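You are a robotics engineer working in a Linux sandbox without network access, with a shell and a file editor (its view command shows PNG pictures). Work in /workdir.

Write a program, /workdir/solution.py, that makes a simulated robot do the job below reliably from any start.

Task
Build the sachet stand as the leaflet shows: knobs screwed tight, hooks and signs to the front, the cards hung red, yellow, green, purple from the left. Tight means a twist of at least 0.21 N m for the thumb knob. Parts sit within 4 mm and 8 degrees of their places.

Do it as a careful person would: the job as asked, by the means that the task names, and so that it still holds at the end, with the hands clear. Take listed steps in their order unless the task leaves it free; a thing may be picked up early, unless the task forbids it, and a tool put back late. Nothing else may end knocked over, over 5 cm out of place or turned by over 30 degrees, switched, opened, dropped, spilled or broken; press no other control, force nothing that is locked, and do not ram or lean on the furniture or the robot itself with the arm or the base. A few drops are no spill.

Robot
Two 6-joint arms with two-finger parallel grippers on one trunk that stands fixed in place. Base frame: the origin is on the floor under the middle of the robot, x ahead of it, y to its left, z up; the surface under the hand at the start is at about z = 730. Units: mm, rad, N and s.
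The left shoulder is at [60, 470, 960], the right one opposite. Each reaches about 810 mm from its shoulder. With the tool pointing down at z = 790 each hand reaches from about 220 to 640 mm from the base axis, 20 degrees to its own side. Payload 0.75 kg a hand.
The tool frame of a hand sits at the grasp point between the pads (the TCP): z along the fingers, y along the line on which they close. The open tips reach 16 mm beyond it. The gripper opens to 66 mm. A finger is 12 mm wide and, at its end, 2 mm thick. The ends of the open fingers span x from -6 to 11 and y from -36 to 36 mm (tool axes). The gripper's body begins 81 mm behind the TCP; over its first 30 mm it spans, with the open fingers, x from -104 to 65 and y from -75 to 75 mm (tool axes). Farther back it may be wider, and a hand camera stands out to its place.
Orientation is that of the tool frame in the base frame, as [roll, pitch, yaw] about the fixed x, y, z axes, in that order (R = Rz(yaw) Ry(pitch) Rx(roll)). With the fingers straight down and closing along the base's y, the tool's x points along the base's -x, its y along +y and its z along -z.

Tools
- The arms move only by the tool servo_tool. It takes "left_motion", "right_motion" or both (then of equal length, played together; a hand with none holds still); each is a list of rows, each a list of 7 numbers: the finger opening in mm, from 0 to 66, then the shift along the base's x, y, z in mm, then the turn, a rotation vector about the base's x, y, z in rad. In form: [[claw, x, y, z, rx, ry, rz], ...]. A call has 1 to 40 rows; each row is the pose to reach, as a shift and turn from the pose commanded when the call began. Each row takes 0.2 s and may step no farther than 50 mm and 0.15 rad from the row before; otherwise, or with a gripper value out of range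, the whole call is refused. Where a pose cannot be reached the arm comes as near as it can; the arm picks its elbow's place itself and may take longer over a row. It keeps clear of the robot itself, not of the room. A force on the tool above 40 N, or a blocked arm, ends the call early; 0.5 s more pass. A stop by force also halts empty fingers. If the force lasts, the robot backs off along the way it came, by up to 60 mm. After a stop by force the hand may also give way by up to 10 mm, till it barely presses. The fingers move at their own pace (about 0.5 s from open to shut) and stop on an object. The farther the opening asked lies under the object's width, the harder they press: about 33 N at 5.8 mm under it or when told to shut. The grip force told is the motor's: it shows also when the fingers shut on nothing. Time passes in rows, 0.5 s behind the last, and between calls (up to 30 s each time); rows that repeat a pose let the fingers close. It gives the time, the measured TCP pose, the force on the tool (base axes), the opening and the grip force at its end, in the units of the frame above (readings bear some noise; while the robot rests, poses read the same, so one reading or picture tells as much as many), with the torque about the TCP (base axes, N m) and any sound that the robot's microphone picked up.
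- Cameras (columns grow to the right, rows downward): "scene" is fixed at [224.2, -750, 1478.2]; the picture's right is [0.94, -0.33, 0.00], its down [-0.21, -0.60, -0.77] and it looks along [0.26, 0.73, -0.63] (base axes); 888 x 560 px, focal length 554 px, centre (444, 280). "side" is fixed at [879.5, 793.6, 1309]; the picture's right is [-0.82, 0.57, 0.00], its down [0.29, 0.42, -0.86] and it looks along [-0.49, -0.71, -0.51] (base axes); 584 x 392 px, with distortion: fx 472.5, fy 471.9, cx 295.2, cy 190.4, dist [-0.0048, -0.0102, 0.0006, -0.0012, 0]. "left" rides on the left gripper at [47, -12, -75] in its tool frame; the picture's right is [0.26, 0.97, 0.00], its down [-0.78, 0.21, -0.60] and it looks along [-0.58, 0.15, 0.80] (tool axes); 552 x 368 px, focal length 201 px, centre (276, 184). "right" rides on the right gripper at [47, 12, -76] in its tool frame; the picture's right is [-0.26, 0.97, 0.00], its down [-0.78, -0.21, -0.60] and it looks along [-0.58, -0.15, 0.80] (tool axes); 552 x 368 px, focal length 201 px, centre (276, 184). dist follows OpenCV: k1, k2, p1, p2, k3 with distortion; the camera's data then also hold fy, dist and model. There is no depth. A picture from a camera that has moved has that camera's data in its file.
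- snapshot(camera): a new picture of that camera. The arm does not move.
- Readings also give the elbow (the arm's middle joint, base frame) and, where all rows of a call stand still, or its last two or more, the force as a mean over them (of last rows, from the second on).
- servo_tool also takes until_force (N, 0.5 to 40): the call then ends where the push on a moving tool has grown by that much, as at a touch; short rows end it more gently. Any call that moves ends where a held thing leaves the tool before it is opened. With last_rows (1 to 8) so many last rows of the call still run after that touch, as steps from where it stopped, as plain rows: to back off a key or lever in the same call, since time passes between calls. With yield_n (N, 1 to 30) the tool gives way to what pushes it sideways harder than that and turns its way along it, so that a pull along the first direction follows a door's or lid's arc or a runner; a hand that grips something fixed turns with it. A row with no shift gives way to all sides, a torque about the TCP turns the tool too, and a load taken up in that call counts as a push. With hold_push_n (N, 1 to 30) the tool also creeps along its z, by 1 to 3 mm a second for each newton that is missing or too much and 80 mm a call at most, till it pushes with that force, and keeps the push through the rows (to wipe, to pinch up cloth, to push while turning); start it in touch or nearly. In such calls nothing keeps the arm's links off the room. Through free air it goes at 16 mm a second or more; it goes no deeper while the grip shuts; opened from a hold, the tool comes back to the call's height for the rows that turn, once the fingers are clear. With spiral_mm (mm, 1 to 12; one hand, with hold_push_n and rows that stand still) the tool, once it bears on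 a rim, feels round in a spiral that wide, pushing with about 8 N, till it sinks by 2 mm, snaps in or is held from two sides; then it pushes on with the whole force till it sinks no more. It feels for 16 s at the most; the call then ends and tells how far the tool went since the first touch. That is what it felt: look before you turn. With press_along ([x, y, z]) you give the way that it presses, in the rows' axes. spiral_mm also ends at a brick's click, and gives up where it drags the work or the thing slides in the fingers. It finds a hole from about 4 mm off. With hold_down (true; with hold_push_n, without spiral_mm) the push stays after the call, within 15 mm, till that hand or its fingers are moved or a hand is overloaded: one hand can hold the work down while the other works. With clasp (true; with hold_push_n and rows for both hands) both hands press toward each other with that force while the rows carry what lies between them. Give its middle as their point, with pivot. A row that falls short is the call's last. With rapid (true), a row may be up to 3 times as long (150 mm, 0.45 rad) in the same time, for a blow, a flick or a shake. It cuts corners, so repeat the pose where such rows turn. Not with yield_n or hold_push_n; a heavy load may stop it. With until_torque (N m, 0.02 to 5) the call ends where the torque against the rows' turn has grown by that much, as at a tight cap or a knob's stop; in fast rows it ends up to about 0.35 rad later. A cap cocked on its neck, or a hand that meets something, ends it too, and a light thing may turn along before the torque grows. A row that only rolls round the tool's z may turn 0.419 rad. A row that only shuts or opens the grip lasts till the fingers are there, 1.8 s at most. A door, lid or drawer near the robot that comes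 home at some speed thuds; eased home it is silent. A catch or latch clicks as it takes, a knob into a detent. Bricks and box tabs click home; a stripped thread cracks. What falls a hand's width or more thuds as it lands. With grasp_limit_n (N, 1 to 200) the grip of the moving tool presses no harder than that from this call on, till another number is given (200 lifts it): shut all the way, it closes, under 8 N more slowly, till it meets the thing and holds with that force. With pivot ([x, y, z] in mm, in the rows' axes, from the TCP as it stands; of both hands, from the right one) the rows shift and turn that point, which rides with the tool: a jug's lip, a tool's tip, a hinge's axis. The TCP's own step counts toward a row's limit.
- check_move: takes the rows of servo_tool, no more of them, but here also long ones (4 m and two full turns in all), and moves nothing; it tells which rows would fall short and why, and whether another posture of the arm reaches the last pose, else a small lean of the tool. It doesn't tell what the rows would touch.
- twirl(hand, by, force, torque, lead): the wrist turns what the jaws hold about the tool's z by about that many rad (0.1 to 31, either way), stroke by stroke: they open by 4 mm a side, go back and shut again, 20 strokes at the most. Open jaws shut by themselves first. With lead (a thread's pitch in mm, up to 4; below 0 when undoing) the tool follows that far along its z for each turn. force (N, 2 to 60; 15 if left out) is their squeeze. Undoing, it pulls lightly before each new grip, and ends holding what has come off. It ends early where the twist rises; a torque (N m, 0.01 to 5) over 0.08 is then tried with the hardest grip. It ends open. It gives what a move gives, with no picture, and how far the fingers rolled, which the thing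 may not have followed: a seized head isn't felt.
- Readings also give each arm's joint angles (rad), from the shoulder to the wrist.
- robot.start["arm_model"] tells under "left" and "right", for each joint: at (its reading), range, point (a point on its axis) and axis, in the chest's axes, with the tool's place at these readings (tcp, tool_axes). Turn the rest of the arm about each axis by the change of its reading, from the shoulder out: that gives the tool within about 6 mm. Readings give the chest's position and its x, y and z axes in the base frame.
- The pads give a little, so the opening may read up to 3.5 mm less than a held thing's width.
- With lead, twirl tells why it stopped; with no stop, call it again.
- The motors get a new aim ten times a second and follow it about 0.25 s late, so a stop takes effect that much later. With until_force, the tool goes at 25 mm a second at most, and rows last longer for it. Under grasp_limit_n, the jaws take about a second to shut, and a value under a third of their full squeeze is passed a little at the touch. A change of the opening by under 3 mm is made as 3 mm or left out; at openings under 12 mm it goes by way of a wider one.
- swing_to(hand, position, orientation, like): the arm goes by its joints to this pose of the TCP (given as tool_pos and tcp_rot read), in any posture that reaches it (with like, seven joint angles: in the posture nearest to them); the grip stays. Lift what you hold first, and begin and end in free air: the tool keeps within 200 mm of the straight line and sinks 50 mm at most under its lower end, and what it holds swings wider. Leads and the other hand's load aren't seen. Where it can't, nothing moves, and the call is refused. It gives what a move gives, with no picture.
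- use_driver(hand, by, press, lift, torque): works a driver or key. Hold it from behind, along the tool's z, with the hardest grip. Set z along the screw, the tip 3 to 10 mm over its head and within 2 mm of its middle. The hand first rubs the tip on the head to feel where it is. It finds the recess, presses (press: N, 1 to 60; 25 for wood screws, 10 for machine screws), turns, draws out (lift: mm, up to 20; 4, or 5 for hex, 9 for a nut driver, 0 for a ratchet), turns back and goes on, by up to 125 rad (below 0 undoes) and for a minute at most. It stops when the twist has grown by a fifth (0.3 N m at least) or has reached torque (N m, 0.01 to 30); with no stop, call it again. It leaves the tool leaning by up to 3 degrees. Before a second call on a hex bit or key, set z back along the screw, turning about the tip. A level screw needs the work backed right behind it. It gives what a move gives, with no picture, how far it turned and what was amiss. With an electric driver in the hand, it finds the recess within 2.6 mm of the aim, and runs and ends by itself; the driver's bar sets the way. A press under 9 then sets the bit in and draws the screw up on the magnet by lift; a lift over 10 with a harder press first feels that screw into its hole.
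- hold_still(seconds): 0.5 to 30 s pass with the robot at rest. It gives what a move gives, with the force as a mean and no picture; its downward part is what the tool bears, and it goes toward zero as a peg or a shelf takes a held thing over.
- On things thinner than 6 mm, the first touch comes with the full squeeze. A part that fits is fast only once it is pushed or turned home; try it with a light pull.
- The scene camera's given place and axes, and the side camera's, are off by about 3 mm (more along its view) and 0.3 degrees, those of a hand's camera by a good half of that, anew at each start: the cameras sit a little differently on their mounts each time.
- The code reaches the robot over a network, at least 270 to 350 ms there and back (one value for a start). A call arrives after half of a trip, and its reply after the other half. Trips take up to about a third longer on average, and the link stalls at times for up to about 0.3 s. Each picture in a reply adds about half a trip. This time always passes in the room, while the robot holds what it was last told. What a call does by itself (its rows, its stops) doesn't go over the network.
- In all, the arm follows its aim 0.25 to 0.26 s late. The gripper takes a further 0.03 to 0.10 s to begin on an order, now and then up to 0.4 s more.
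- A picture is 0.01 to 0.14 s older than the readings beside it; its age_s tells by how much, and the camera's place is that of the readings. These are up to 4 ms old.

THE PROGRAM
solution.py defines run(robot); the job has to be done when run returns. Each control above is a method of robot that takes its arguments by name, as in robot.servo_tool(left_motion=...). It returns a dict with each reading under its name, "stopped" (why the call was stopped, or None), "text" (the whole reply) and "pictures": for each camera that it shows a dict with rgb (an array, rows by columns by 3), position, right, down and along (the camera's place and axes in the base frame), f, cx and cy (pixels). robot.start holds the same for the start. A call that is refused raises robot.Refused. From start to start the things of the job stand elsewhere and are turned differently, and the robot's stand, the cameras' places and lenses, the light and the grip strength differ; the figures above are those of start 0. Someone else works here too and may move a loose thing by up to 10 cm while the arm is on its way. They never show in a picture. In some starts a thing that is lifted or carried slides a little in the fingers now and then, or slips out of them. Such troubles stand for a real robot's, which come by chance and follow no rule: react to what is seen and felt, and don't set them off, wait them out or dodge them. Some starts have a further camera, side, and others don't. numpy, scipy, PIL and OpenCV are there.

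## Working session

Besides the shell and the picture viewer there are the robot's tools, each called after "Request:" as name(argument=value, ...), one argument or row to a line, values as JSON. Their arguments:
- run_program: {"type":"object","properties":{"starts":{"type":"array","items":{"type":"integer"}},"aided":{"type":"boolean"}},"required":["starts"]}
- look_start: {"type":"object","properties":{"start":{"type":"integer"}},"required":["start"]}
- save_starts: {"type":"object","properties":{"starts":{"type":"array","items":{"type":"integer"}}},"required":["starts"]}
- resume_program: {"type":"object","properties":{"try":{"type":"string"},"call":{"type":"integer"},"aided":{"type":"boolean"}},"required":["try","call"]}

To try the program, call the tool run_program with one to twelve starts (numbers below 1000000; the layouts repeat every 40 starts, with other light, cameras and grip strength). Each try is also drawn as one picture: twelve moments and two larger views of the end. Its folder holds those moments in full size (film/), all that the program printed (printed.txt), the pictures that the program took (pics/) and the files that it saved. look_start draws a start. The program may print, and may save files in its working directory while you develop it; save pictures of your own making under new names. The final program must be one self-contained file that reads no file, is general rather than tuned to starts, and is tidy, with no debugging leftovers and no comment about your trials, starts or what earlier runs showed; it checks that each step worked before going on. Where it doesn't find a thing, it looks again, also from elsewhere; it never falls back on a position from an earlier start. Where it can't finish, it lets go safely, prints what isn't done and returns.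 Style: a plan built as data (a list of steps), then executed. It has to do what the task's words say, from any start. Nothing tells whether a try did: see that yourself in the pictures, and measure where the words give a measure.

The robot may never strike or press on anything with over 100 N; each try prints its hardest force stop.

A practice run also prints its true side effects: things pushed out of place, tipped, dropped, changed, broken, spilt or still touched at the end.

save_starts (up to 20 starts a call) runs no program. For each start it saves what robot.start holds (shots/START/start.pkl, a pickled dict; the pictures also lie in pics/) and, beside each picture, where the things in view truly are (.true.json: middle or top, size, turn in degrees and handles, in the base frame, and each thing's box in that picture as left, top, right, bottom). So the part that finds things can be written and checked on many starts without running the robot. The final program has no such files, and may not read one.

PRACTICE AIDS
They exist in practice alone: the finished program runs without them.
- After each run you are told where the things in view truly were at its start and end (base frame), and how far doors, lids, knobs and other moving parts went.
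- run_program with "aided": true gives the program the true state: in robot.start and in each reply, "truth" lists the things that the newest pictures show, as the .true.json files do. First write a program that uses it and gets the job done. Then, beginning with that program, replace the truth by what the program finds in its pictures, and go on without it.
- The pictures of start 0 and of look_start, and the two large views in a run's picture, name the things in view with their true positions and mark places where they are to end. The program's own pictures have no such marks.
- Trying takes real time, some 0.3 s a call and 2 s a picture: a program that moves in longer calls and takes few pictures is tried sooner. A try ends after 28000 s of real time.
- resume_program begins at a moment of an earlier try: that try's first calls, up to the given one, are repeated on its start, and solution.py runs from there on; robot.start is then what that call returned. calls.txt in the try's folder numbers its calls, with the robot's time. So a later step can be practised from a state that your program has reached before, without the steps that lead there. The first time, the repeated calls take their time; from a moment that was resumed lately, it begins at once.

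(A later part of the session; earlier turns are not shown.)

```bash
cd /workdir; cat > summ.py <<'E'
import json,glob,pickle
for s in range(40):
    try: T=json.load(open(f'shots/{s}/pics/000_scene.true.json'))['things']
    except: continue
    st=pickle.load(open(f'shots/{s}/start.pkl','rb'))
    print('==',s,list(st['pictures']),st['pictures']['scene']['position'],st['pictures']['scene']['f'],st['pictures']['left']['f'],st['chest position'], st['pictures']['scene']['rgb'].shape)
    print('   ',' | '.join(f"{t['name'].split()[-1] if 'card' not in t['name'] else t['name'].split()[0]} {t['centre'][0]:.0f},{t['centre'][1]:.0f},{t['centre'][2]:.0f} y{t['yaw']:.0f} t{t['tilt']}" for t in T))
E
python3 summ.py
```

```text
== 0 ['scene', 'right', 'left', 'side'] [ 224.2 -750.  1478.2] 553.5 200.8 [-0.1, 0.2, 960.2] (560, 888, 3)
    foot 444,-43,755 y6 t0 | plate 331,-356,764 y-79 t0 | bar 399,453,745 y-180 t32 | post 532,364,851 y-90 t0 | post 532,294,851 y-90 t0 | hook 346,358,754 y-90 t3 | hook 346,310,754 y-90 t3 | hook 346,262,754 y-90 t3 | hook 347,214,754 y-90 t3 | header 419,-339,769 y-79 t0 | chilli 536,-283,813 y-79 t0 | turmeric 560,-409,813 y-79 t0 | mint 524,-221,813 y-79 t0 | masala 548,-346,813 y-79 t0 | knob 537,229,746 y-90 t0 | knob 467,229,746 y-90 t0
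== 1 ['scene', 'right', 'left', 'side'] [ 160.  -860.2 1868.5] 756.8 200.8 [0.1, -0.0, 960.1] (560, 888, 3)
    foot 443,51,755 y-21 t0 | plate 353,-294,764 y-93 t0 | bar 402,473,746 y173 t4 | post 575,388,851 y-87 t0 | post 578,319,851 y-87 t0 | hook 390,375,754 y-87 t3 | hook 392,327,754 y-87 t3 | hook 394,279,754 y-87 t3 | hook 396,231,754 y-87 t3 | header 442,-299,769 y-93 t0 | chilli 569,-274,813 y-93 t0 | turmeric 562,-402,813 y-93 t0 | mint 572,-210,813 y-93 t0 | masala 565,-338,813 y-93 t0 | knob 586,254,746 y-87 t0 | knob 500,244,746 y-132 t0
== 2 ['scene', 'right', 'left', 'side'] [ 278.7  856.6 1429.5] 530.8 200.8 [-0.2, 0.0, 960.2] (560, 888, 3)
    foot 447,-36,755 y-160 t0 | plate 340,-385,764 y-83 t0 | bar 424,429,746 y158 t5 | post 575,317,851 y-99 t0 | post 564,248,851 y-99 t0 | hook 391,340,754 y-99 t3 | hook 383,293,754 y-99 t3 | hook 376,245,754 y-99 t3 | hook 369,198,754 y-99 t3 | header 430,-374,769 y-83 t0 | chilli 550,-326,813 y-83 t0 | turmeric 566,-453,813 y-83 t0 | mint 542,-263,813 y-83 t0 | masala 558,-390,813 y-83 t0 | knob 559,183,746 y-99 t0 | knob 490,193,746 y-99 t0
== 3 ['scene', 'right', 'left', 'side'] [-345.7  987.3 2068.6] 769.3 200.8 [-0.1, 0.0, 960.1] (560, 888, 3)
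    foot 433,-70,755 y-153 t0 | plate 326,-387,764 y-83 t0 | bar 419,386,753 y7 t0 | post 534,347,851 y-83 t0 | post 542,277,851 y-83 t0 | hook 350,320,754 y-83 t3 | hook 356,272,754 y-83 t3 | hook 382,227,749 y-83 t8 | hook 367,177,754 y-83 t3 | header 415,-376,769 y-83 t0 | chilli 536,-330,813 y-83 t0 | turmeric 551,-457,813 y-83 t0 | mint 528,-266,813 y-83 t0 | masala 543,-393,813 y-83 t0 | knob 540,215,746 y-83 t0 | knob 485,205,746 y-83 t0
== 4 ['scene', 'right', 'left', 'side'] [ 267.9  479.5 1731.9] 544.3 200.8 [-0.0, 0.2, 960.1] (560, 888, 3)
    foot 514,-196,755 y-166 t0 | plate 387,-526,764 y-77 t0 | bar 637,270,741 y-89 t15 | post 583,206,851 y-89 t0 | post 585,136,851 y-89 t0 | hook 425,225,743 y-114 t19 | hook 399,149,754 y-89 t3 | hook 400,101,754 y-89 t3 | hook 443,57,749 y91 t16 | header 475,-506,769 y-77 t0 | chilli 589,-447,813 y-77 t0 | turmeric 618,-572,813 y-77 t0 | mint 575,-384,813 y-77 t0 | masala 603,-509,813 y-77 t0 | knob 591,71,746 y-89 t0 | knob 521,70,746 y-89 t0
== 5 ['scene', 'right', 'left', 'side'] [-123.4 -605.5 2020.8] 769.3 200.8 [-0.1, 0.0, 960.1] (560, 888, 3)
    foot 432,-127,755 y-16 t0 | plate 338,-501,764 y-79 t0 | bar 493,281,745 y77 t0 | post 549,218,851 y-97 t0 | post 541,148,851 y-97 t0 | hook 364,235,754 y-97 t3 | hook 358,187,754 y-97 t3 | hook 353,139,754 y-97 t3 | hook 347,92,754 y-97 t3 | header 427,-484,769 y-79 t0 | chilli 543,-429,813 y-79 t0 | turmeric 568,-554,813 y-79 t0 | mint 531,-366,813 y-79 t0 | masala 555,-491,813 y-79 t0 | knob 517,77,746 y-45 t0 | knob 468,91,746 y-97 t0
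== 6 ['scene', 'right', 'left', 'side'] [ 326.4 -740.  1472.4] 567.9 200.8 [-0.1, 0.1, 959.8] (560, 888, 3)
    foot 484,-24,755 y10 t0 | plate 399,-277,764 y-100 t0 | bar 526,427,753 y167 t0 | post 605,354,851 y-93 t0 | post 601,285,851 y-93 t0 | hook 419,361,754 y-93 t3 | hook 417,313,754 y-93 t3 | hook 435,272,749 y-92 t8 | hook 411,217,754 y-93 t3 | header 487,-293,769 y-100 t0 | chilli 616,-283,813 y-100 t0 | turmeric 594,-409,813 y-100 t0 | mint 627,-220,813 y-100 t0 | masala 605,-346,813 y-100 t0 | knob 602,219,746 y-93 t0 | knob 532,224,746 y-93 t0
== 7 ['scene', 'right', 'left', 'side'] [ 319.5  830.7 1457.2] 532.6 200.8 [-0.1, -0.0, 959.9] (560, 888, 3)
    foot 513,-16,755 y-16 t0 | plate 393,-315,764 y-82 t0 | bar 495,468,753 y7 t0 | post 611,429,851 y-83 t0 | post 620,360,851 y-83 t0 | hook 427,400,754 y-83 t3 | hook 433,353,754 y-83 t3 | hook 440,305,754 y-83 t3 | hook 470,268,749 y-90 t7 | header 482,-303,769 y-82 t0 | chilli 602,-255,813 y-82 t0 | turmeric 619,-381,813 y-82 t0 | mint 593,-191,813 y-82 t0 | masala 610,-318,813 y-82 t0 | knob 633,296,746 y-83 t0 | knob 580,274,746 y-118 t0
== 8 ['scene', 'right', 'left', 'side'] [-498.1  849.1 2039.8] 769.3 200.8 [0.0, 0.0, 960.1] (560, 888, 3)
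    foot 440,-105,755 y-175 t0 | plate 331,-441,764 y-88 t0 | bar 445,350,753 y-6 t0 | post 549,286,851 y-96 t0 | post 541,216,851 y-96 t0 | hook 364,301,754 y-96 t3 | hook 359,253,754 y-96 t3 | hook 354,205,754 y-96 t3 | hook 348,158,754 y-96 t3 | header 421,-437,769 y-88 t0 | chilli 545,-400,813 y-88 t0 | turmeric 550,-528,813 y-88 t0 | mint 542,-336,813 y-88 t0 | masala 547,-464,813 y-88 t0 | knob 540,151,746 y-96 t0 | knob 470,159,746 y-96 t0
== 9 ['scene', 'right', 'left', 'side'] [ 122.9  651.5 1433.4] 630.2 200.8 [-0.0, 0.1, 959.8] (560, 888, 3)
    foot 524,-112,755 y91 t0 | plate 335,-420,764 y-97 t0 | bar 614,318,750 y-3 t5 | post 591,244,851 y-91 t0 | post 589,174,851 y-91 t0 | hook 484,262,743 y88 t19 | hook 404,195,754 y-91 t3 | hook 403,147,754 y-91 t3 | hook 402,99,754 y-91 t3 | header 424,-430,769 y-97 t0 | chilli 552,-413,813 y-97 t0 | turmeric 537,-540,813 y-97 t0 | mint 559,-349,813 y-97 t0 | masala 545,-477,813 y-97 t0 | knob 593,109,746 y-91 t0 | knob 540,123,746 y89 t0
== 10 ['scene', 'right', 'left', 'side'] [ 866.  -650.3 1554.4] 579.2 200.8 [-0.1, 0.1, 960.2] (560, 888, 3)
    foot 420,-86,755 y-176 t0 | plate 320,-411,764 y-93 t0 | bar 460,371,753 y3 t0 | post 573,323,851 y-87 t0 | post 576,253,851 y-87 t0 | hook 387,309,754 y-87 t3 | hook 390,261,754 y-87 t3 | hook 392,213,754 y-87 t3 | hook 394,166,754 y-87 t3 | header 410,-415,769 y-93 t0 | chilli 536,-389,813 y-93 t0 | turmeric 530,-517,813 y-93 t0 | mint 539,-325,813 y-93 t0 | masala 533,-453,813 y-93 t0 | knob 584,188,746 y-87 t0 | knob 499,177,746 y-23 t0
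== 11 ['scene', 'right', 'left', 'side'] [ -327.4 -1002.8  2168.2] 769.3 200.8 [0.1, -0.0, 960.0] (560, 888, 3)
    foot 396,-42,755 y-167 t0 | plate 294,-419,764 y-86 t0 | bar 405,368,753 y-6 t0 | post 509,304,851 y-96 t0 | post 501,234,851 y-96 t0 | hook 324,319,754 y-96 t3 | hook 318,271,754 y-96 t3 | hook 313,223,754 y-96 t3 | hook 308,175,754 y-96 t3 | header 384,-413,769 y-86 t0 | chilli 507,-372,813 y-86 t0 | turmeric 515,-500,813 y-86 t0 | mint 502,-309,813 y-86 t0 | masala 511,-436,813 y-86 t0 | knob 481,155,746 y52 t0 | knob 430,177,746 y-96 t0
== 12 ['scene', 'right', 'left', 'side'] [ 536.4  701.7 1678.7] 475.5 200.8 [-0.1, -0.2, 959.9] (560, 888, 3)
    foot 444,-26,755 y28 t0 | plate 334,-375,764 y-84 t0 | bar 452,419,745 y98 t3 | post 554,337,851 y-87 t0 | post 558,267,851 y-87 t0 | hook 369,322,754 y-87 t3 | hook 372,274,754 y-87 t3 | hook 374,226,754 y-87 t3 | hook 377,178,754 y-87 t3 | header 423,-367,769 y-84 t0 | chilli 545,-323,813 y-84 t0 | turmeric 557,-450,813 y-84 t0 | mint 538,-259,813 y-84 t0 | masala 551,-386,813 y-84 t0 | knob 567,203,746 y-87 t0 | knob 497,199,746 y-87 t0
== 13 ['scene', 'right', 'left', 'side'] [ 330.7 -742.9 1473.4] 538.4 200.8 [-0.0, -0.1, 960.0] (560, 888, 3)
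    foot 430,14,755 y9 t0 | plate 331,-355,764 y-78 t0 | bar 445,376,753 y3 t0 | post 558,329,851 y-87 t0 | post 562,259,851 y-87 t0 | hook 373,313,754 y-87 t3 | hook 376,266,754 y-87 t3 | hook 378,218,754 y-87 t3 | hook 381,170,754 y-87 t3 | header 419,-336,769 y-78 t0 | chilli 534,-278,813 y-78 t0 | turmeric 561,-403,813 y-78 t0 | mint 521,-216,813 y-78 t0 | masala 548,-341,813 y-78 t0 | knob 571,194,746 y-87 t0 | knob 501,190,746 y-87 t0
== 14 ['scene', 'right', 'left', 'side'] [ 141.9 -759.8 1454.2] 612.7 200.8 [-0.2, -0.2, 959.9] (560, 888, 3)
    foot 432,-65,755 y6 t0 | plate 330,-325,764 y-102 t0 | bar 543,410,744 y15 t6 | post 575,315,851 y-95 t0 | post 570,245,851 y-95 t0 | hook 390,325,754 y-95 t3 | hook 386,277,754 y-95 t3 | hook 382,229,754 y-95 t3 | hook 378,181,754 y-95 t3 | header 418,-344,769 y-102 t0 | chilli 547,-339,813 y-102 t0 | turmeric 520,-464,813 y-102 t0 | mint 560,-277,813 y-102 t0 | masala 533,-402,813 y-102 t0 | knob 562,171,746 y-5 t0 | knob 500,186,746 y-95 t0
== 15 ['scene', 'right', 'left', 'side'] [ 235.5  678.4 1451.4] 542.2 200.8 [-0.1, -0.2, 960.0] (560, 888, 3)
    foot 451,-146,755 y-21 t0 | plate 320,-408,764 y-90 t0 | bar 413,301,753 y2 t0 | post 525,253,851 y-88 t0 | post 528,183,851 y-88 t0 | hook 340,240,754 y-88 t3 | hook 342,192,754 y-88 t3 | hook 344,145,754 y-88 t3 | hook 346,97,754 y-88 t3 | header 410,-408,769 y-90 t0 | chilli 535,-376,813 y-90 t0 | turmeric 535,-504,813 y-90 t0 | mint 535,-312,813 y-90 t0 | masala 535,-440,813 y-90 t0 | knob 547,118,746 y-154 t0 | knob 466,115,746 y-88 t0
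== 16 ['scene', 'right', 'left', 'side'] [ -64.7 -527.3 1551.2] 639.3 200.8 [-0.0, 0.1, 959.9] (560, 888, 3)
    foot 478,-27,755 y-16 t0 | plate 384,-391,764 y-95 t0 | bar 647,399,742 y-23 t19 | post 611,309,851 y-100 t0 | post 599,240,851 y-100 t0 | hook 427,336,754 y-100 t3 | hook 419,288,754 y-100 t3 | hook 430,239,749 y-100 t16 | hook 403,194,754 y-100 t3 | header 474,-399,769 y-95 t0 | chilli 601,-379,813 y-95 t0 | turmeric 590,-506,813 y-95 t0 | mint 607,-315,813 y-95 t0 | masala 596,-443,813 y-95 t0 | knob 593,175,746 y-100 t0 | knob 511,194,746 y170 t0
== 17 ['scene', 'right', 'left', 'side'] [ 886.9 -569.8 1503.4] 613.3 200.8 [-0.0, 0.1, 959.9] (560, 888, 3)
    foot 488,-6,755 y120 t0 | plate 350,-316,764 y-90 t0 | bar 428,418,753 y-1 t0 | post 538,364,851 y-91 t0 | post 537,294,851 y-91 t0 | hook 352,361,754 y-91 t3 | hook 351,313,754 y-91 t3 | hook 351,265,754 y-91 t3 | hook 351,217,754 y-91 t3 | header 440,-315,769 y-90 t0 | chilli 565,-282,813 y-90 t0 | turmeric 566,-410,813 y-90 t0 | mint 565,-218,813 y-90 t0 | masala 566,-346,813 y-90 t0 | knob 541,229,746 y-91 t0 | knob 471,230,746 y-91 t0
== 18 ['scene', 'right', 'left', 'side'] [ -37.9 -992.6 1681.5] 769.3 200.8 [0.0, 0.0, 959.9] (560, 888, 3)
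    foot 463,-61,755 y62 t0 | plate 373,-396,764 y-86 t0 | bar 472,395,746 y-18 t4 | post 615,305,851 y-90 t0 | post 615,235,851 y-90 t0 | hook 429,300,754 y-90 t3 | hook 429,252,754 y-90 t3 | hook 465,209,750 y-86 t6 | hook 429,156,754 y-90 t3 | header 463,-389,769 y-86 t0 | chilli 585,-348,813 y-86 t0 | turmeric 595,-476,813 y-86 t0 | mint 580,-284,813 y-86 t0 | masala 590,-412,813 y-86 t0 | knob 620,170,746 y-90 t0 | knob 569,171,746 y-159 t0
== 19 ['scene', 'right', 'left', 'side'] [ 248.1 -735.9 1536.5] 557.4 200.8 [0.2, -0.1, 959.9] (560, 888, 3)
    foot 494,-71,755 y-17 t0 | plate 386,-374,764 y-89 t0 | bar 482,404,749 y-2 t13 | post 612,302,851 y-98 t0 | post 602,233,851 y-98 t0 | hook 427,323,754 y-98 t3 | hook 420,275,754 y-98 t3 | hook 414,228,754 y-98 t3 | hook 407,180,754 y-98 t3 | header 476,-372,769 y-89 t0 | chilli 601,-338,813 y-89 t0 | turmeric 603,-466,813 y-89 t0 | mint 600,-274,813 y-89 t0 | masala 602,-402,813 y-89 t0 | knob 593,176,746 y-75 t0 | knob 529,178,746 y-98 t0
== 20 ['scene', 'right', 'left', 'side'] [ 718.6 -625.3 1492.6] 564.9 200.8 [-0.0, -0.0, 960.1] (560, 888, 3)
    foot 435,32,755 y-180 t0 | plate 323,-275,764 y-84 t0 | bar 500,445,745 y94 t0 | post 565,388,851 y-93 t0 | post 562,319,851 y-93 t0 | hook 380,393,754 y-93 t3 | hook 377,345,754 y-93 t3 | hook 375,297,754 y-93 t3 | hook 372,249,754 y-93 t3 | header 413,-266,769 y-84 t0 | chilli 534,-222,813 y-84 t0 | turmeric 547,-349,813 y-84 t0 | mint 528,-158,813 y-84 t0 | masala 540,-286,813 y-84 t0 | knob 563,253,746 y-93 t0 | knob 493,257,746 y-93 t0
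== 21 ['scene', 'right', 'left', 'side'] [ 240.8  503.2 1700.5] 501.9 200.8 [-0.1, -0.1, 960.0] (560, 888, 3)
    foot 500,-59,755 y-72 t0 | plate 346,-389,764 y-89 t0 | bar 445,377,753 y10 t0 | post 562,343,851 y-80 t0 | post 573,274,851 y-80 t0 | hook 379,308,754 y-80 t3 | hook 387,260,754 y-80 t3 | hook 395,213,754 y-80 t3 | hook 403,166,754 y-80 t3 | header 436,-387,769 y-89 t0 | chilli 561,-352,813 y-89 t0 | turmeric 563,-480,813 y-89 t0 | mint 559,-288,813 y-89 t0 | masala 562,-416,813 y-89 t0 | knob 589,211,746 y-80 t0 | knob 527,211,746 y140 t0
== 22 ['scene', 'right', 'left', 'side'] [ 284.7 -660.1 1511.9] 542.4 200.8 [0.0, 0.1, 960.1] (560, 888, 3)
    foot 482,-1,755 y179 t0 | plate 369,-277,764 y-89 t0 | bar 507,482,753 y-4 t0 | post 614,422,851 y-94 t0 | post 609,352,851 y-94 t0 | hook 428,429,754 y-94 t3 | hook 425,382,754 y-94 t3 | hook 422,334,754 y-94 t3 | hook 422,257,742 y76 t102 | header 459,-275,769 y-89 t0 | chilli 584,-241,813 y-89 t0 | turmeric 587,-368,813 y-89 t0 | mint 582,-177,813 y-89 t0 | masala 585,-305,813 y-89 t0 | knob 610,287,746 y-94 t0 | knob 540,292,746 y-94 t0
== 23 ['scene', 'right', 'left', 'side'] [ 323.5 -844.9 1425.8] 590.6 200.8 [-0.1, -0.1, 959.9] (560, 888, 3)
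    foot 571,-55,755 y76 t0 | plate 403,-380,764 y-88 t0 | bar 470,399,750 y-16 t17 | post 619,306,851 y-93 t0 | post 615,236,851 y-93 t0 | hook 433,312,754 y-93 t3 | hook 430,264,754 y-93 t3 | hook 428,216,754 y-93 t3 | hook 425,168,754 y-93 t3 | header 493,-377,769 y-88 t0 | chilli 617,-340,813 y-88 t0 | turmeric 621,-468,813 y-88 t0 | mint 614,-276,813 y-88 t0 | masala 619,-404,813 y-88 t0 | knob 616,171,746 y-93 t0 | knob 566,178,746 y59 t0
== 24 ['scene', 'right', 'left', 'side'] [ 774.  -683.5 1546.1] 579.4 200.8 [-0.0, 0.1, 960.0] (560, 888, 3)
    foot 343,-111,755 y-108 t0 | plate 281,-472,764 y-83 t0 | bar 415,311,753 y-4 t0 | post 521,251,851 y-94 t0 | post 517,181,851 y-94 t0 | hook 336,258,754 y-94 t3 | hook 333,210,754 y-94 t3 | hook 330,162,754 y-94 t3 | hook 327,114,754 y-94 t3 | header 370,-460,769 y-83 t0 | chilli 490,-413,813 y-83 t0 | turmeric 506,-540,813 y-83 t0 | mint 482,-350,813 y-83 t0 | masala 498,-477,813 y-83 t0 | knob 518,116,746 y-94 t0 | knob 456,102,746 y101 t0
== 25 ['scene', 'right', 'left', 'side'] [ -76.1  955.6 2289. ] 769.3 200.8 [-0.1, 0.2, 959.9] (560, 888, 3)
    foot 447,-9,755 y-62 t0 | plate 347,-356,764 y-95 t0 | bar 508,449,750 y-164 t16 | post 561,365,851 y-87 t0 | post 564,295,851 y-87 t0 | hook 406,358,750 y-84 t6 | hook 378,302,754 y-87 t2 | hook 380,255,754 y-87 t2 | hook 383,207,754 y-87 t3 | header 437,-364,769 y-95 t0 | chilli 564,-342,813 y-95 t0 | turmeric 554,-469,813 y-95 t0 | mint 570,-278,813 y-95 t0 | masala 559,-406,813 y-95 t0 | knob 573,230,746 y-87 t0 | knob 519,209,746 y83 t0
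== 26 ['scene', 'right', 'left', 'side'] [ 614.   751.2 1630.5] 512.4 200.8 [0.1, 0.0, 960.0] (560, 888, 3)
    foot 487,1,755 y89 t0 | plate 297,-362,764 y-76 t0 | bar 412,449,745 y-75 t0 | post 498,400,851 y-85 t0 | post 505,331,851 y-85 t0 | hook 314,378,754 y-85 t3 | hook 318,331,754 y-85 t3 | hook 323,283,754 y-85 t3 | hook 364,255,749 y95 t8 | header 384,-340,769 y-76 t0 | chilli 498,-278,813 y-76 t0 | turmeric 529,-402,813 y-76 t0 | mint 482,-216,813 y-76 t0 | masala 513,-340,813 y-76 t0 | knob 516,266,746 y-85 t0 | knob 446,260,746 y-85 t0
== 27 ['scene', 'right', 'left', 'side'] [ 273.7 -693.5 1558.3] 533.9 200.8 [0.0, -0.1, 960.0] (560, 888, 3)
    foot 508,7,755 y-20 t0 | plate 382,-367,764 y-84 t0 | bar 491,414,749 y-7 t6 | post 580,333,851 y-87 t0 | post 583,263,851 y-87 t0 | hook 394,319,754 y-87 t3 | hook 365,265,743 y-108 t19 | hook 399,223,754 y-87 t3 | hook 401,175,754 y-87 t3 | header 472,-358,769 y-84 t0 | chilli 593,-313,813 y-84 t0 | turmeric 606,-441,813 y-84 t0 | mint 586,-250,813 y-84 t0 | masala 600,-377,813 y-84 t0 | knob 609,180,746 y2 t0 | knob 521,195,746 y-87 t0
== 28 ['scene', 'right', 'left', 'side'] [ 151.5  495.7 1706.8] 502.2 200.8 [-0.1, 0.1, 960.1] (560, 888, 3)
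    foot 473,-5,755 y133 t0 | plate 424,-397,764 y-83 t0 | bar 352,320,744 y-89 t25 | post 616,352,851 y-89 t0 | post 617,282,851 y-89 t0 | hook 431,343,755 y-89 t2 | hook 431,295,754 y-89 t2 | hook 432,247,754 y-89 t3 | hook 455,188,749 y-105 t8 | header 513,-386,769 y-83 t0 | chilli 633,-339,813 y-83 t0 | turmeric 649,-466,813 y-83 t0 | mint 625,-275,813 y-83 t0 | masala 641,-402,813 y-83 t0 | knob 631,210,746 y39 t0 | knob 553,216,746 y-89 t0
== 29 ['scene', 'right', 'left', 'side'] [ 609.1 -704.2 1502.9] 531.7 200.8 [-0.1, -0.2, 959.9] (560, 888, 3)
    foot 457,-10,755 y-103 t0 | plate 280,-330,764 y-89 t0 | bar 407,444,753 y-5 t0 | post 512,382,851 y-95 t0 | post 507,313,851 y-95 t0 | hook 343,370,755 y-178 t90 | hook 323,344,754 y-95 t4 | hook 319,297,754 y-95 t3 | hook 315,249,754 y-95 t3 | header 370,-329,769 y-89 t0 | chilli 495,-295,813 y-89 t0 | turmeric 496,-423,813 y-89 t0 | mint 494,-231,813 y-89 t0 | masala 496,-359,813 y-89 t0 | knob 497,238,746 y-38 t0 | knob 437,253,746 y-95 t0
== 30 ['scene', 'right', 'left', 'side'] [  33.7 -632.8 1999.3] 758.7 200.8 [-0.0, 0.1, 960.2] (560, 888, 3)
    foot 517,-19,755 y169 t0 | plate 358,-300,764 y-90 t0 | bar 400,443,750 y-150 t29 | post 582,376,851 y-81 t0 | post 593,307,851 y-81 t0 | hook 399,342,754 y-81 t3 | hook 407,295,754 y-81 t3 | hook 414,247,754 y-81 t3 | hook 421,200,754 y-81 t3 | header 448,-299,769 y-90 t0 | chilli 573,-266,813 y-90 t0 | turmeric 574,-394,813 y-90 t0 | mint 573,-202,813 y-90 t0 | masala 574,-330,813 y-90 t0 | knob 608,243,746 y-81 t0 | knob 539,232,746 y-81 t0
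== 31 ['scene', 'right', 'left', 'side'] [  56.5  605.5 1586.8] 516.1 200.8 [-0.1, -0.0, 960.0] (560, 888, 3)
    foot 516,-41,755 y18 t0 | plate 394,-332,764 y-99 t0 | bar 469,423,753 y17 t0 | post 589,404,851 y-73 t0 | post 610,337,851 y-73 t0 | hook 413,345,754 y-73 t3 | hook 427,299,754 y-73 t3 | hook 441,254,754 y-73 t3 | hook 455,208,754 y-73 t3 | header 483,-347,769 y-99 t0 | chilli 611,-336,813 y-99 t0 | turmeric 590,-463,813 y-99 t0 | mint 622,-273,813 y-99 t0 | masala 601,-399,813 y-99 t0 | knob 633,276,746 y-73 t0 | knob 554,246,746 y50 t0
== 32 ['scene', 'right', 'left', 'side'] [ 152.1 -815.  1496.1] 585.4 200.8 [-0.2, 0.1, 959.9] (560, 888, 3)
    foot 512,-120,755 y-23 t0 | plate 404,-469,764 y-88 t0 | bar 495,265,753 y4 t0 | post 609,221,851 y-86 t0 | post 614,151,851 y-86 t0 | hook 424,202,754 y-86 t3 | hook 428,154,754 y-86 t3 | hook 432,106,754 y-86 t3 | hook 435,58,754 y-86 t3 | header 494,-466,769 y-88 t0 | chilli 618,-429,813 y-88 t0 | turmeric 623,-557,813 y-88 t0 | mint 615,-365,813 y-88 t0 | masala 620,-493,813 y-88 t0 | knob 624,87,746 y-86 t0 | knob 555,81,746 y-86 t0
== 33 ['scene', 'right', 'left', 'side'] [-239.6 1215.  2016.8] 769.3 200.8 [0.0, 0.0, 960.0] (560, 888, 3)
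    foot 436,59,755 y43 t0 | plate 337,-264,764 y-95 t0 | bar 430,486,753 y-171 t0 | post 548,433,851 y-84 t0 | post 555,363,851 y-84 t0 | hook 364,410,754 y-84 t3 | hook 368,362,754 y-84 t3 | hook 373,314,754 y-84 t3 | hook 378,267,754 y-84 t3 | header 426,-272,769 y-95 t0 | chilli 554,-252,813 y-95 t0 | turmeric 542,-379,813 y-95 t0 | mint 560,-188,813 y-95 t0 | masala 548,-315,813 y-95 t0 | knob 566,299,746 y-84 t0 | knob 507,305,746 y-62 t0
== 34 ['scene', 'right', 'left', 'side'] [ 316.2  732.5 1498. ] 524.0 200.8 [0.1, 0.1, 960.2] (560, 888, 3)
    foot 487,-64,755 y21 t0 | plate 408,-358,764 y-87 t0 | bar 526,403,753 y-10 t0 | post 625,332,851 y-100 t0 | post 613,263,851 y-100 t0 | hook 441,358,754 y-100 t3 | hook 433,311,754 y-100 t3 | hook 425,264,754 y-100 t3 | hook 417,216,754 y-100 t3 | header 497,-352,769 y-87 t0 | chilli 620,-313,813 y-87 t0 | turmeric 628,-441,813 y-87 t0 | mint 617,-249,813 y-87 t0 | masala 624,-377,813 y-87 t0 | knob 607,198,746 y-100 t0 | knob 532,201,746 y32 t0
== 35 ['scene', 'right', 'left', 'side'] [ -44.7  831.6 2313.8] 769.3 200.8 [-0.1, -0.3, 960.0] (560, 888, 3)
    foot 483,-20,755 y26 t0 | plate 381,-355,764 y-82 t0 | bar 455,391,749 y9 t5 | post 604,301,851 y-91 t0 | post 603,231,851 y-91 t0 | hook 418,299,754 y-91 t3 | hook 418,251,754 y-91 t3 | hook 417,203,754 y-91 t3 | hook 416,155,754 y-91 t3 | header 471,-343,769 y-82 t0 | chilli 590,-294,813 y-82 t0 | turmeric 608,-420,813 y-82 t0 | mint 581,-230,813 y-82 t0 | masala 599,-357,813 y-82 t0 | knob 627,151,746 y112 t0 | knob 537,167,746 y-91 t0
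== 36 ['scene', 'right', 'left', 'side'] [ 259.3  542.1 1699.9] 496.9 200.8 [-0.2, 0.0, 959.8] (560, 888, 3)
    foot 419,-18,755 y-54 t0 | plate 356,-358,764 y-94 t0 | bar 436,404,753 y0 t0 | post 546,350,851 y-90 t0 | post 546,280,851 y-90 t0 | hook 360,346,754 y-90 t3 | hook 360,298,754 y-90 t3 | hook 360,250,754 y-90 t3 | hook 360,202,754 y-90 t3 | header 445,-364,769 y-94 t0 | chilli 572,-339,813 y-94 t0 | turmeric 564,-467,813 y-94 t0 | mint 576,-276,813 y-94 t0 | masala 568,-403,813 y-94 t0 | knob 551,215,746 y-90 t0 | knob 471,229,746 y-63 t0
== 37 ['scene', 'right', 'left', 'side'] [ 402.5  654.1 1571.7] 536.4 200.8 [-0.1, -0.1, 959.9] (560, 888, 3)
    foot 498,-18,755 y26 t0 | plate 359,-316,764 y-91 t0 | bar 565,381,753 y173 t0 | post 613,328,851 y-96 t0 | post 605,258,851 y-96 t0 | hook 428,344,754 y-96 t3 | hook 422,296,754 y-96 t3 | hook 417,248,754 y-96 t3 | hook 412,200,754 y-96 t3 | header 449,-318,769 y-91 t0 | chilli 575,-289,813 y-91 t0 | turmeric 572,-417,813 y-91 t0 | mint 576,-225,813 y-91 t0 | masala 573,-353,813 y-91 t0 | knob 603,193,746 y-96 t0 | knob 533,201,746 y-96 t0
== 38 ['scene', 'right', 'left', 'side'] [ 224.3 -740.6 1630.3] 515.1 200.8 [-0.0, -0.1, 960.1] (560, 888, 3)
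    foot 450,-122,755 y-125 t0 | plate 402,-479,764 y-87 t0 | bar 479,319,753 y-4 t0 | post 584,258,851 y-94 t0 | post 579,188,851 y-94 t0 | hook 399,267,754 y-94 t3 | hook 395,220,754 y-94 t3 | hook 391,172,754 y-94 t3 | hook 388,124,754 y-94 t3 | header 492,-474,769 y-87 t0 | chilli 615,-434,813 y-87 t0 | turmeric 623,-562,813 y-87 t0 | mint 611,-370,813 y-87 t0 | masala 619,-498,813 y-87 t0 | knob 579,123,746 y-94 t0 | knob 509,128,746 y-94 t0
== 39 ['scene', 'right', 'left', 'side'] [-150.  -762.7 2312.6] 769.3 200.8 [0.2, -0.1, 959.7] (560, 888, 3)
    foot 441,37,755 y-163 t0 | plate 311,-262,764 y-94 t0 | bar 452,492,753 y-9 t0 | post 553,423,851 y-99 t0 | post 543,354,851 y-99 t0 | hook 369,445,754 y-99 t3 | hook 362,398,754 y-99 t3 | hook 355,350,754 y-99 t3 | hook 348,303,754 y-99 t3 | header 401,-269,769 y-94 t0 | chilli 528,-246,813 y-94 t0 | turmeric 518,-374,813 y-94 t0 | mint 533,-182,813 y-94 t0 | masala 523,-310,813 y-94 t0 | knob 522,276,746 y-134 t0 | knob 469,299,746 y-99 t0
```

```bash
cd /workdir; mkdir -p v; cat > mont.py <<'E'
import sys,cv2,numpy as np
def mont(files,out,cols=2,scale=1.0):
    ims=[cv2.imread(f) for f in files]
    ims=[cv2.resize(i,None,fx=scale,fy=scale,interpolation=cv2.INTER_CUBIC if scale>1 else cv2.INTER_AREA) for i in ims]
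    h=max(i.shape[0] for i in ims); w=max(i.shape[1] for i in ims)
    rows=(len(ims)+cols-1)//cols
    M=np.zeros((rows*h,cols*w,3),np.uint8)
    for k,(i,f) in enumerate(zip(ims,files)):
        i=i.copy(); cv2.putText(i,f[-34:],(3,12),0,0.4,(0,255,255),1)
        M[k//cols*h:k//cols*h+i.shape[0],k%cols*w:k%cols*w+i.shape[1]]=i
    cv2.imwrite(out,M)
if __name__=='__main__':
    mont(sys.argv[4:],sys.argv[1],int(sys.argv[2]),float(sys.argv[3]))
E
python3 mont.py v/a.png 2 1 shots/{2,4,9,12}/pics/000_scene.png; python3 mont.py v/b.png 2 1 shots/{10,21,28,36}/pics/000_scene.png
```

```text
(no output)
```

View /workdir/v/a.png

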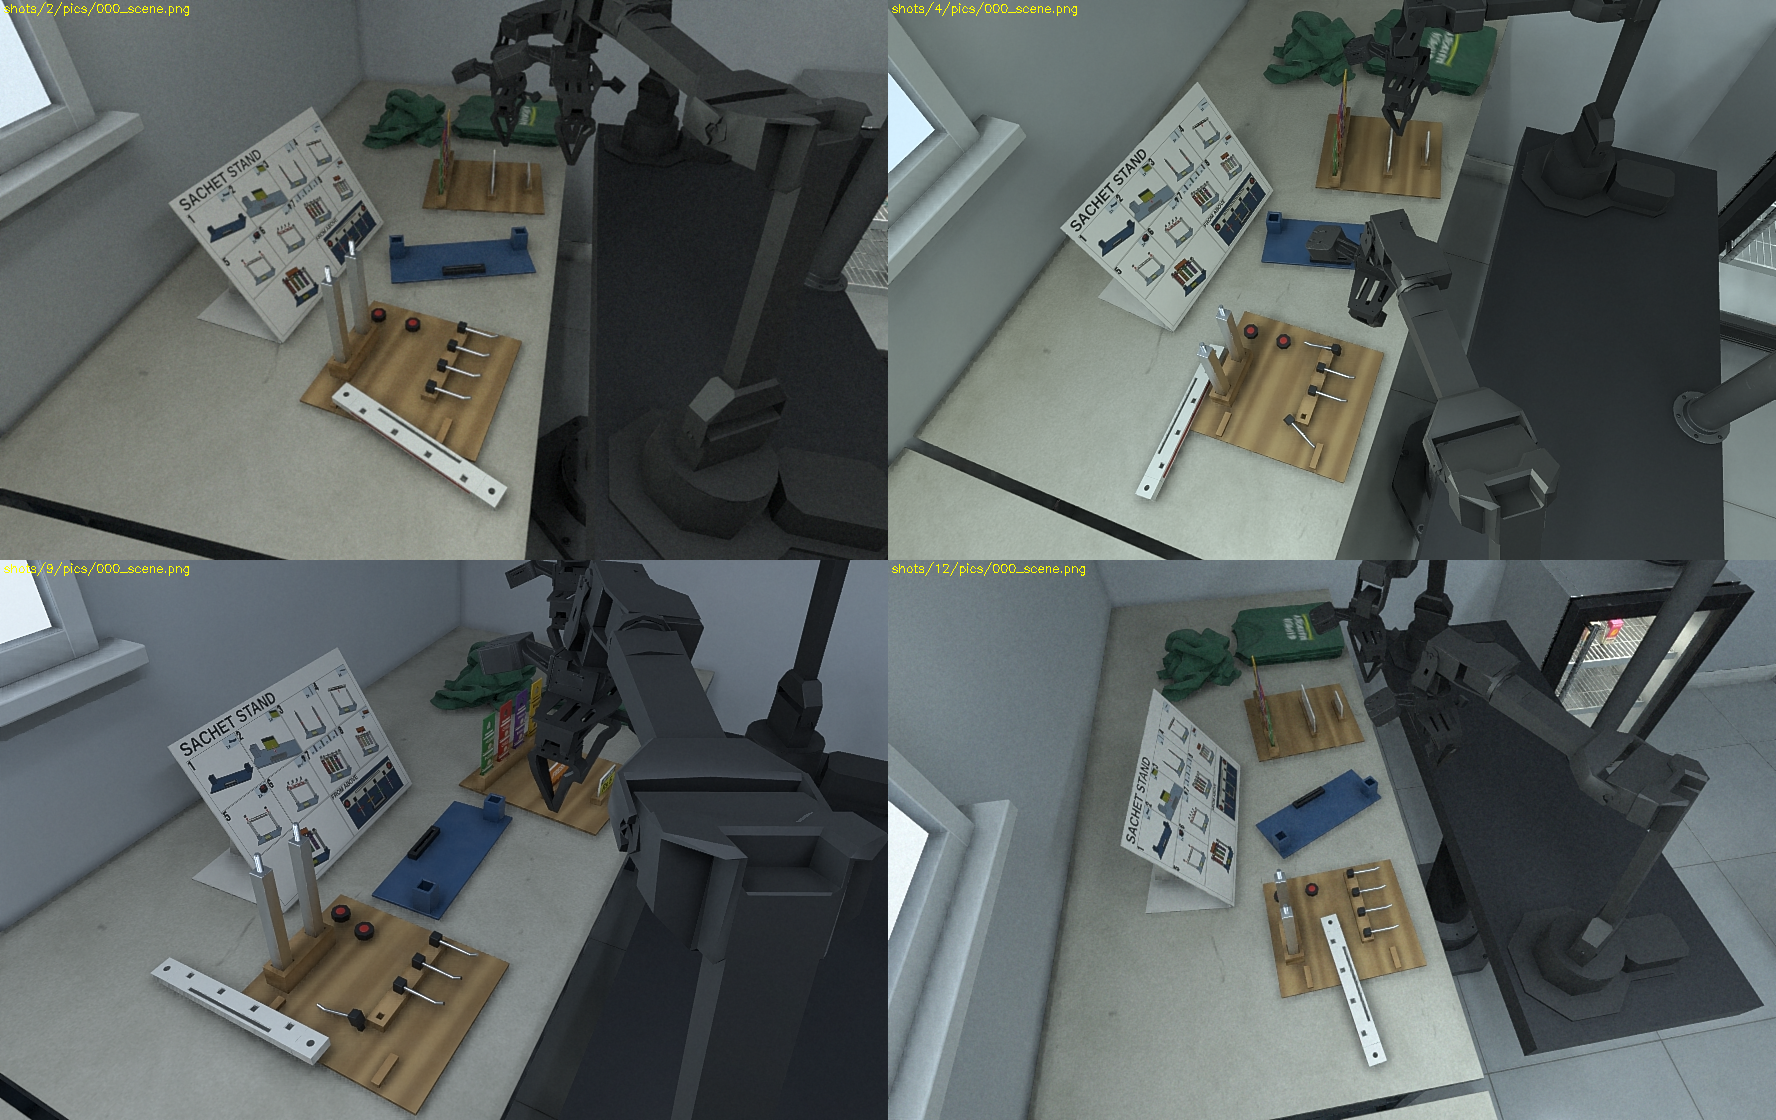

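View /workdir/v/b.png

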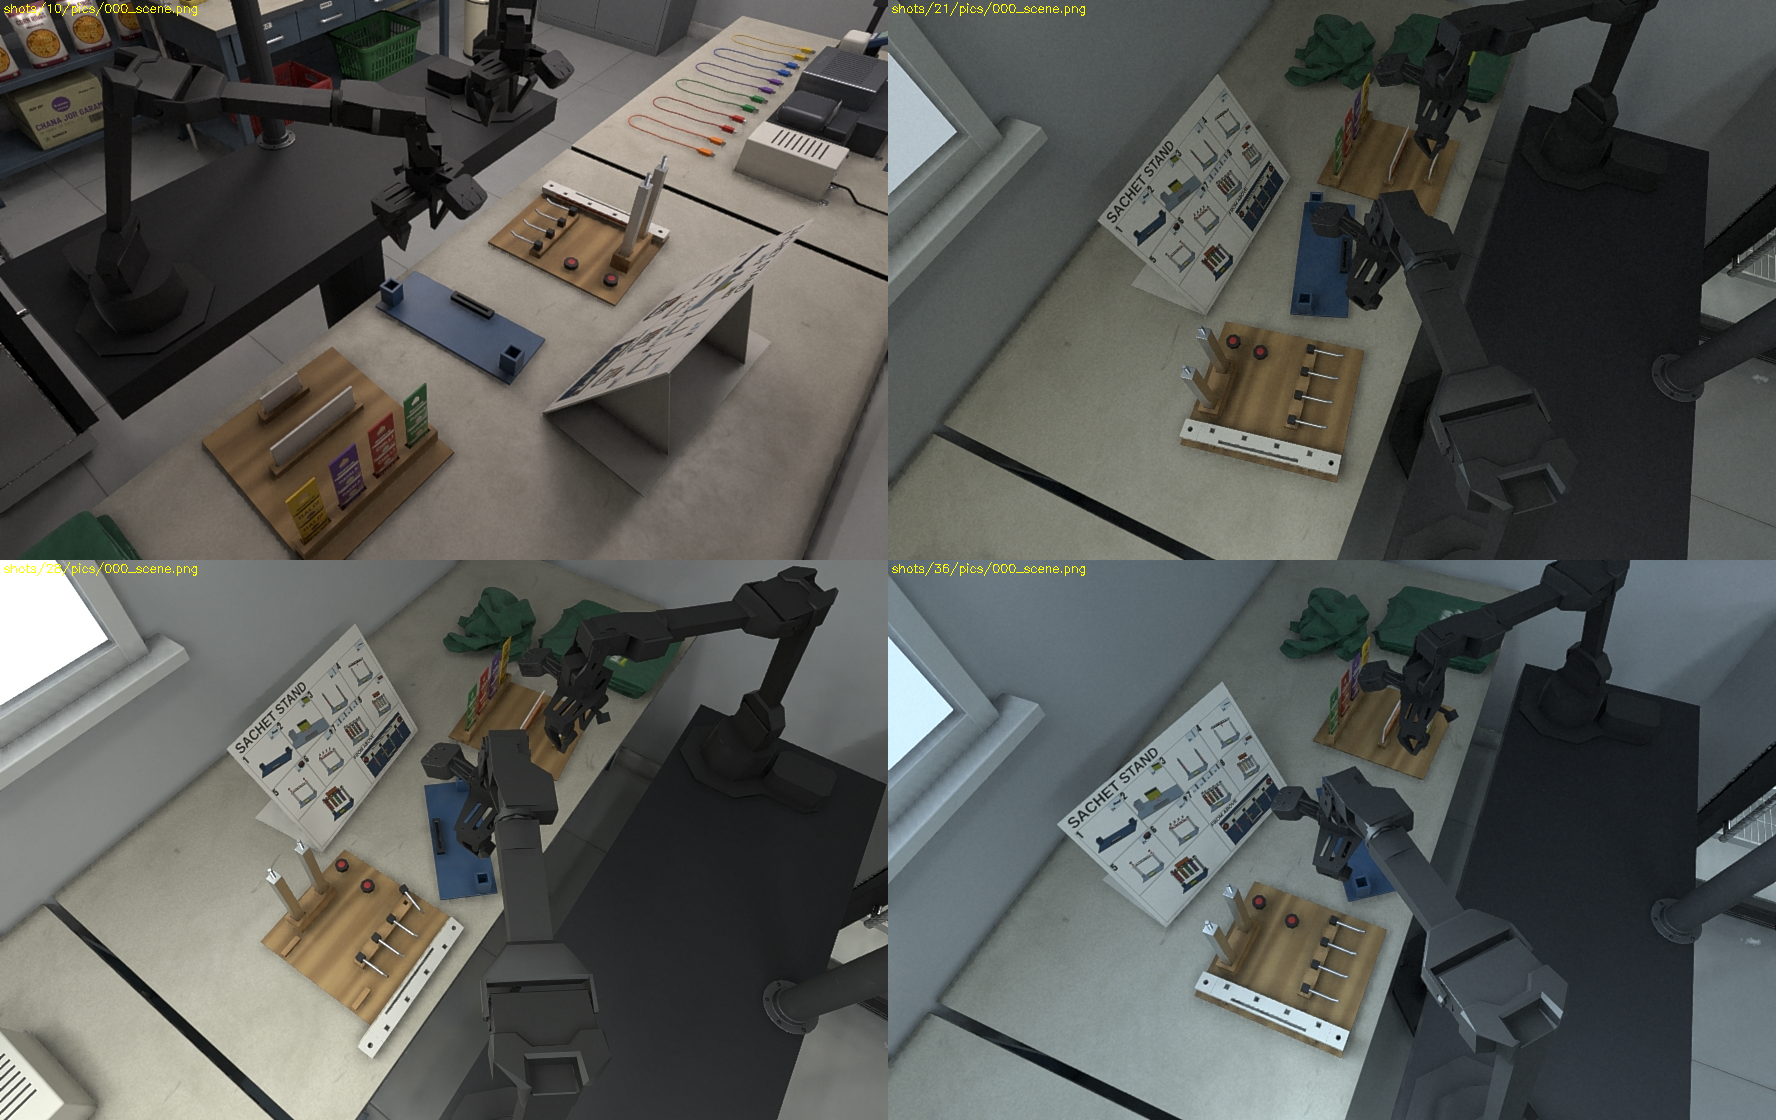

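```bash
cd /workdir; cat > solution.py <<'E'
import os, sys, time, pickle
import numpy as np
from scipy.spatial.transform import Rotation as Rot

def pose(r,h):
    T=np.eye(4); T[:3,:3]=Rot.from_euler('xyz',r[h+'_tcp_rot']).as_matrix(); T[:3,3]=r[h+'_tool_pos']; return T
def run(robot):
    print(os.getcwd(), os.listdir('.'), os.path.exists('/workdir/mont.py'), os.cpu_count())
    print([a for a in dir(robot) if not a.startswith('_')])
    st={'r':robot.start}
    def move(h,p,R,g=66):
        T=pose(st['r'],h)
        d=np.array(p)-T[:3,3]; w=Rot.from_matrix(R@T[:3,:3].T).as_rotvec()
        n=int(max(np.linalg.norm(d)/30,np.linalg.norm(w)/0.12))+1
        rows=[[g,*(d*(i+1)/n),*(w*(i+1)/n)] for i in range(n)]
        t=time.time()
        r=robot.servo_tool(**{h+'_motion':[[float(x) for x in q] for q in rows]})
        st['r']=r
        print('move',time.time()-t,list(r['pictures']) if r.get('pictures') else None,p)
        print(r['text'])
        return r
    D=np.diag([-1.,1,-1])
    def Ry(a): return Rot.from_euler('y',a,degrees=True).as_matrix()
    def Rz(a): return Rot.from_euler('z',a,degrees=True).as_matrix()
    move('left',[350,350,1050],D)
    for p,a in [([560,-50,950],-35),([640,-50,940],-35),([660,30,930],-35),([660,-120,930],-35),([620,-120,860],-30),([620,0,860],-30)]:
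        move('right',p,Rz(9)@Ry(a)@D)
        t=time.time(); r=robot.snapshot(camera='right'); print('snap',time.time()-t, list(r.keys()))
    print(r['text'])
    print(robot.check_move(right_motion=[[66,600,0,0,0,0,0]])['text'])
E
```

```text
(no output)
```

Request:
run_program(
  starts=[0],
  aided=true,
)

```text
start 0: the program ran to its end; ended at 15 s after 14 calls; force stops 0; side effects: none; picture: runs/004_start0/film.png
truly, at the start (base frame, mm): sachet stand foot middle [444.0, -43.0, 755.0], turned 6.0 degrees; sachet price plate middle [331.0, -356.0, 764.0], turned -79.0 degrees; cross bar middle [399.0, 453.0, 745.0], turned -180.0 degrees; square post middle [532.0, 364.0, 851.0], turned -90.0 degrees; square post middle [532.0, 294.0, 851.0], turned -90.0 degrees; display hook middle [346.0, 358.0, 754.0], turned -90.0 degrees; display hook middle [346.0, 310.0, 754.0], turned -90.0 degrees; display hook middle [346.0, 262.0, 754.0], turned -90.0 degrees; display hook middle [347.0, 214.0, 754.0], turned -90.0 degrees; spice header middle [419.0, -339.0, 769.0], turned -79.0 degrees; chilli sachet card middle [536.0, -283.0, 813.0], turned -79.0 degrees; turmeric sachet card middle [560.0, -409.0, 813.0], turned -79.0 degrees; mint sachet card middle [524.0, -221.0, 813.0], turned -79.0 degrees; masala sachet card middle [548.0, -346.0, 813.0], turned -79.0 degrees; thumb knob middle [537.0, 229.0, 746.0], turned -90.0 degrees; thumb knob middle [467.0, 229.0, 746.0], turned -90.0 degrees
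truly, at the end (base frame, mm): sachet stand foot middle [444.0, -43.0, 755.0], turned 6.0 degrees; sachet price plate middle [331.0, -356.0, 764.0], turned -79.0 degrees; cross bar middle [399.0, 453.0, 745.0], turned -180.0 degrees; square post middle [532.0, 364.0, 851.0], turned -90.0 degrees; square post middle [532.0, 294.0, 851.0], turned -90.0 degrees; display hook middle [346.0, 358.0, 754.0], turned -90.0 degrees; display hook middle [346.0, 310.0, 754.0], turned -90.0 degrees; display hook middle [346.0, 262.0, 754.0], turned -90.0 degrees; display hook middle [347.0, 214.0, 754.0], turned -90.0 degrees; spice header middle [419.0, -339.0, 769.0], turned -79.0 degrees; chilli sachet card middle [536.0, -283.0, 813.0], turned -79.0 degrees; turmeric sachet card middle [560.0, -409.0, 813.0], turned -79.0 degrees; mint sachet card middle [524.0, -221.0, 813.0], turned -79.0 degrees; masala sachet card middle [548.0, -346.0, 813.0], turned -79.0 degrees; thumb knob middle [537.0, 229.0, 746.0], turned -90.0 degrees; thumb knob middle [467.0, 229.0, 746.0], turned -90.0 degrees
que: [-0.25, 0.34, -0.17]
right_finger_gap: 66.0
right_grasp_force: 0.1
right_joint angles: [0.599, 1.105, 0.0, 0.354, -0.271, 1.173, 0.476]
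right_elbow: [302.8, -304.0, 1041.9]
right joints allow a turn about the tool's z of: [2.443, -3.491]
chest position: [-0.1, 0.2, 960.2]
chest axes: [[1.0, 0.0, 0.0], [0.0, 1.0, 0.0], [0.0, 0.0, 1.0]]
snap 0.4462757110595703 ['stopped', 'text', 'taken', 'truth', 'pictures']
move 1.0456583499908447 None [620, -120, 860]
clock: 12.0
left_tool_pos: [349.6, 348.8, 1050.0]
left_tcp_rot: [-3.138, -0.014, -3.14]
left_wrist_force: [8.8, -4.1, 2.7]
left_torque: [0.18, 0.21, 0.04]
left_finger_gap: 66.0
left_grasp_force: 0.1
left_joint angles: [0.389, -0.141, 0.0, 1.765, 0.01, 1.532, 0.391]
left_elbow: [75.9, 464.2, 1265.0]
right_tool_pos: [620.0, -122.6, 853.4]
right_tcp_rot: [-3.14, 0.526, -2.981]
right_wrist_force: [25.3, 17.6, -2.5]
right_torque: [-0.21, 0.21, -0.06]
right_finger_gap: 66.0
right_grasp_force: 0.1
right_joint angles: [0.623, 0.927, 0.0, 0.867, -0.295, 0.892, 0.595]
right_elbow: [284.2, -308.9, 1093.1]
right joints allow a turn about the tool's z of: [2.443, -3.665]
chest position: [-0.1, 0.2, 960.2]
chest axes: [[1.0, 0.0, 0.0], [0.0, 1.0, 0.0], [0.0, 0.0, 1.0]]
snap 0.5244779586791992 ['stopped', 'text', 'taken', 'truth', 'pictures']
move 1.0827689170837402 None [620, 0, 860]
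clock: 14.0
left_tool_pos: [349.6, 349.0, 1050.0]
left_tcp_rot: [-3.136, -0.014, -3.14]
left_wrist_force: [7.6, -4.1, 2.1]
left_torque: [0.15, 0.19, 0.02]
left_finger_gap: 66.0
left_grasp_force: 0.0
left_joint angles: [0.389, -0.141, 0.0, 1.765, 0.01, 1.531, 0.391]
left_elbow: [75.0, 464.1, 1265.0]
right_tool_pos: [618.9, -68.4, 864.3]
right_tcp_rot: [-3.138, 0.527, -2.985]
right_wrist_force: [1.2, 1.1, 0.9]
right_torque: [-0.34, 0.34, -0.08]
right_finger_gap: 66.0
right_grasp_force: 0.0
right_joint angles: [0.7, 1.211, 0.0, 0.269, -0.284, 1.215, 0.581]
right_elbow: [291.1, -276.1, 1010.0]
right hand out of reach, approached as far as the arm can: row 3 (row 3: joint 2 at its end (1 is at the shoulder); short by 19.0 mm and 0.0 rad)
right joints allow a turn about the tool's z of: [2.443, -3.491]
chest position: [-0.1, 0.2, 960.2]
chest axes: [[1.0, 0.0, 0.0], [0.0, 1.0, 0.0], [0.0, 0.0, 1.0]]
snap 0.46612095832824707 ['stopped', 'text', 'taken', 'truth', 'pictures']
taken
right hand would fall short: row 1 (row 1: joint 2 at its end (1 is at the shoulder); short by 599.0 mm and 0.0 rad; no clear posture reaches the last pose from here)
```

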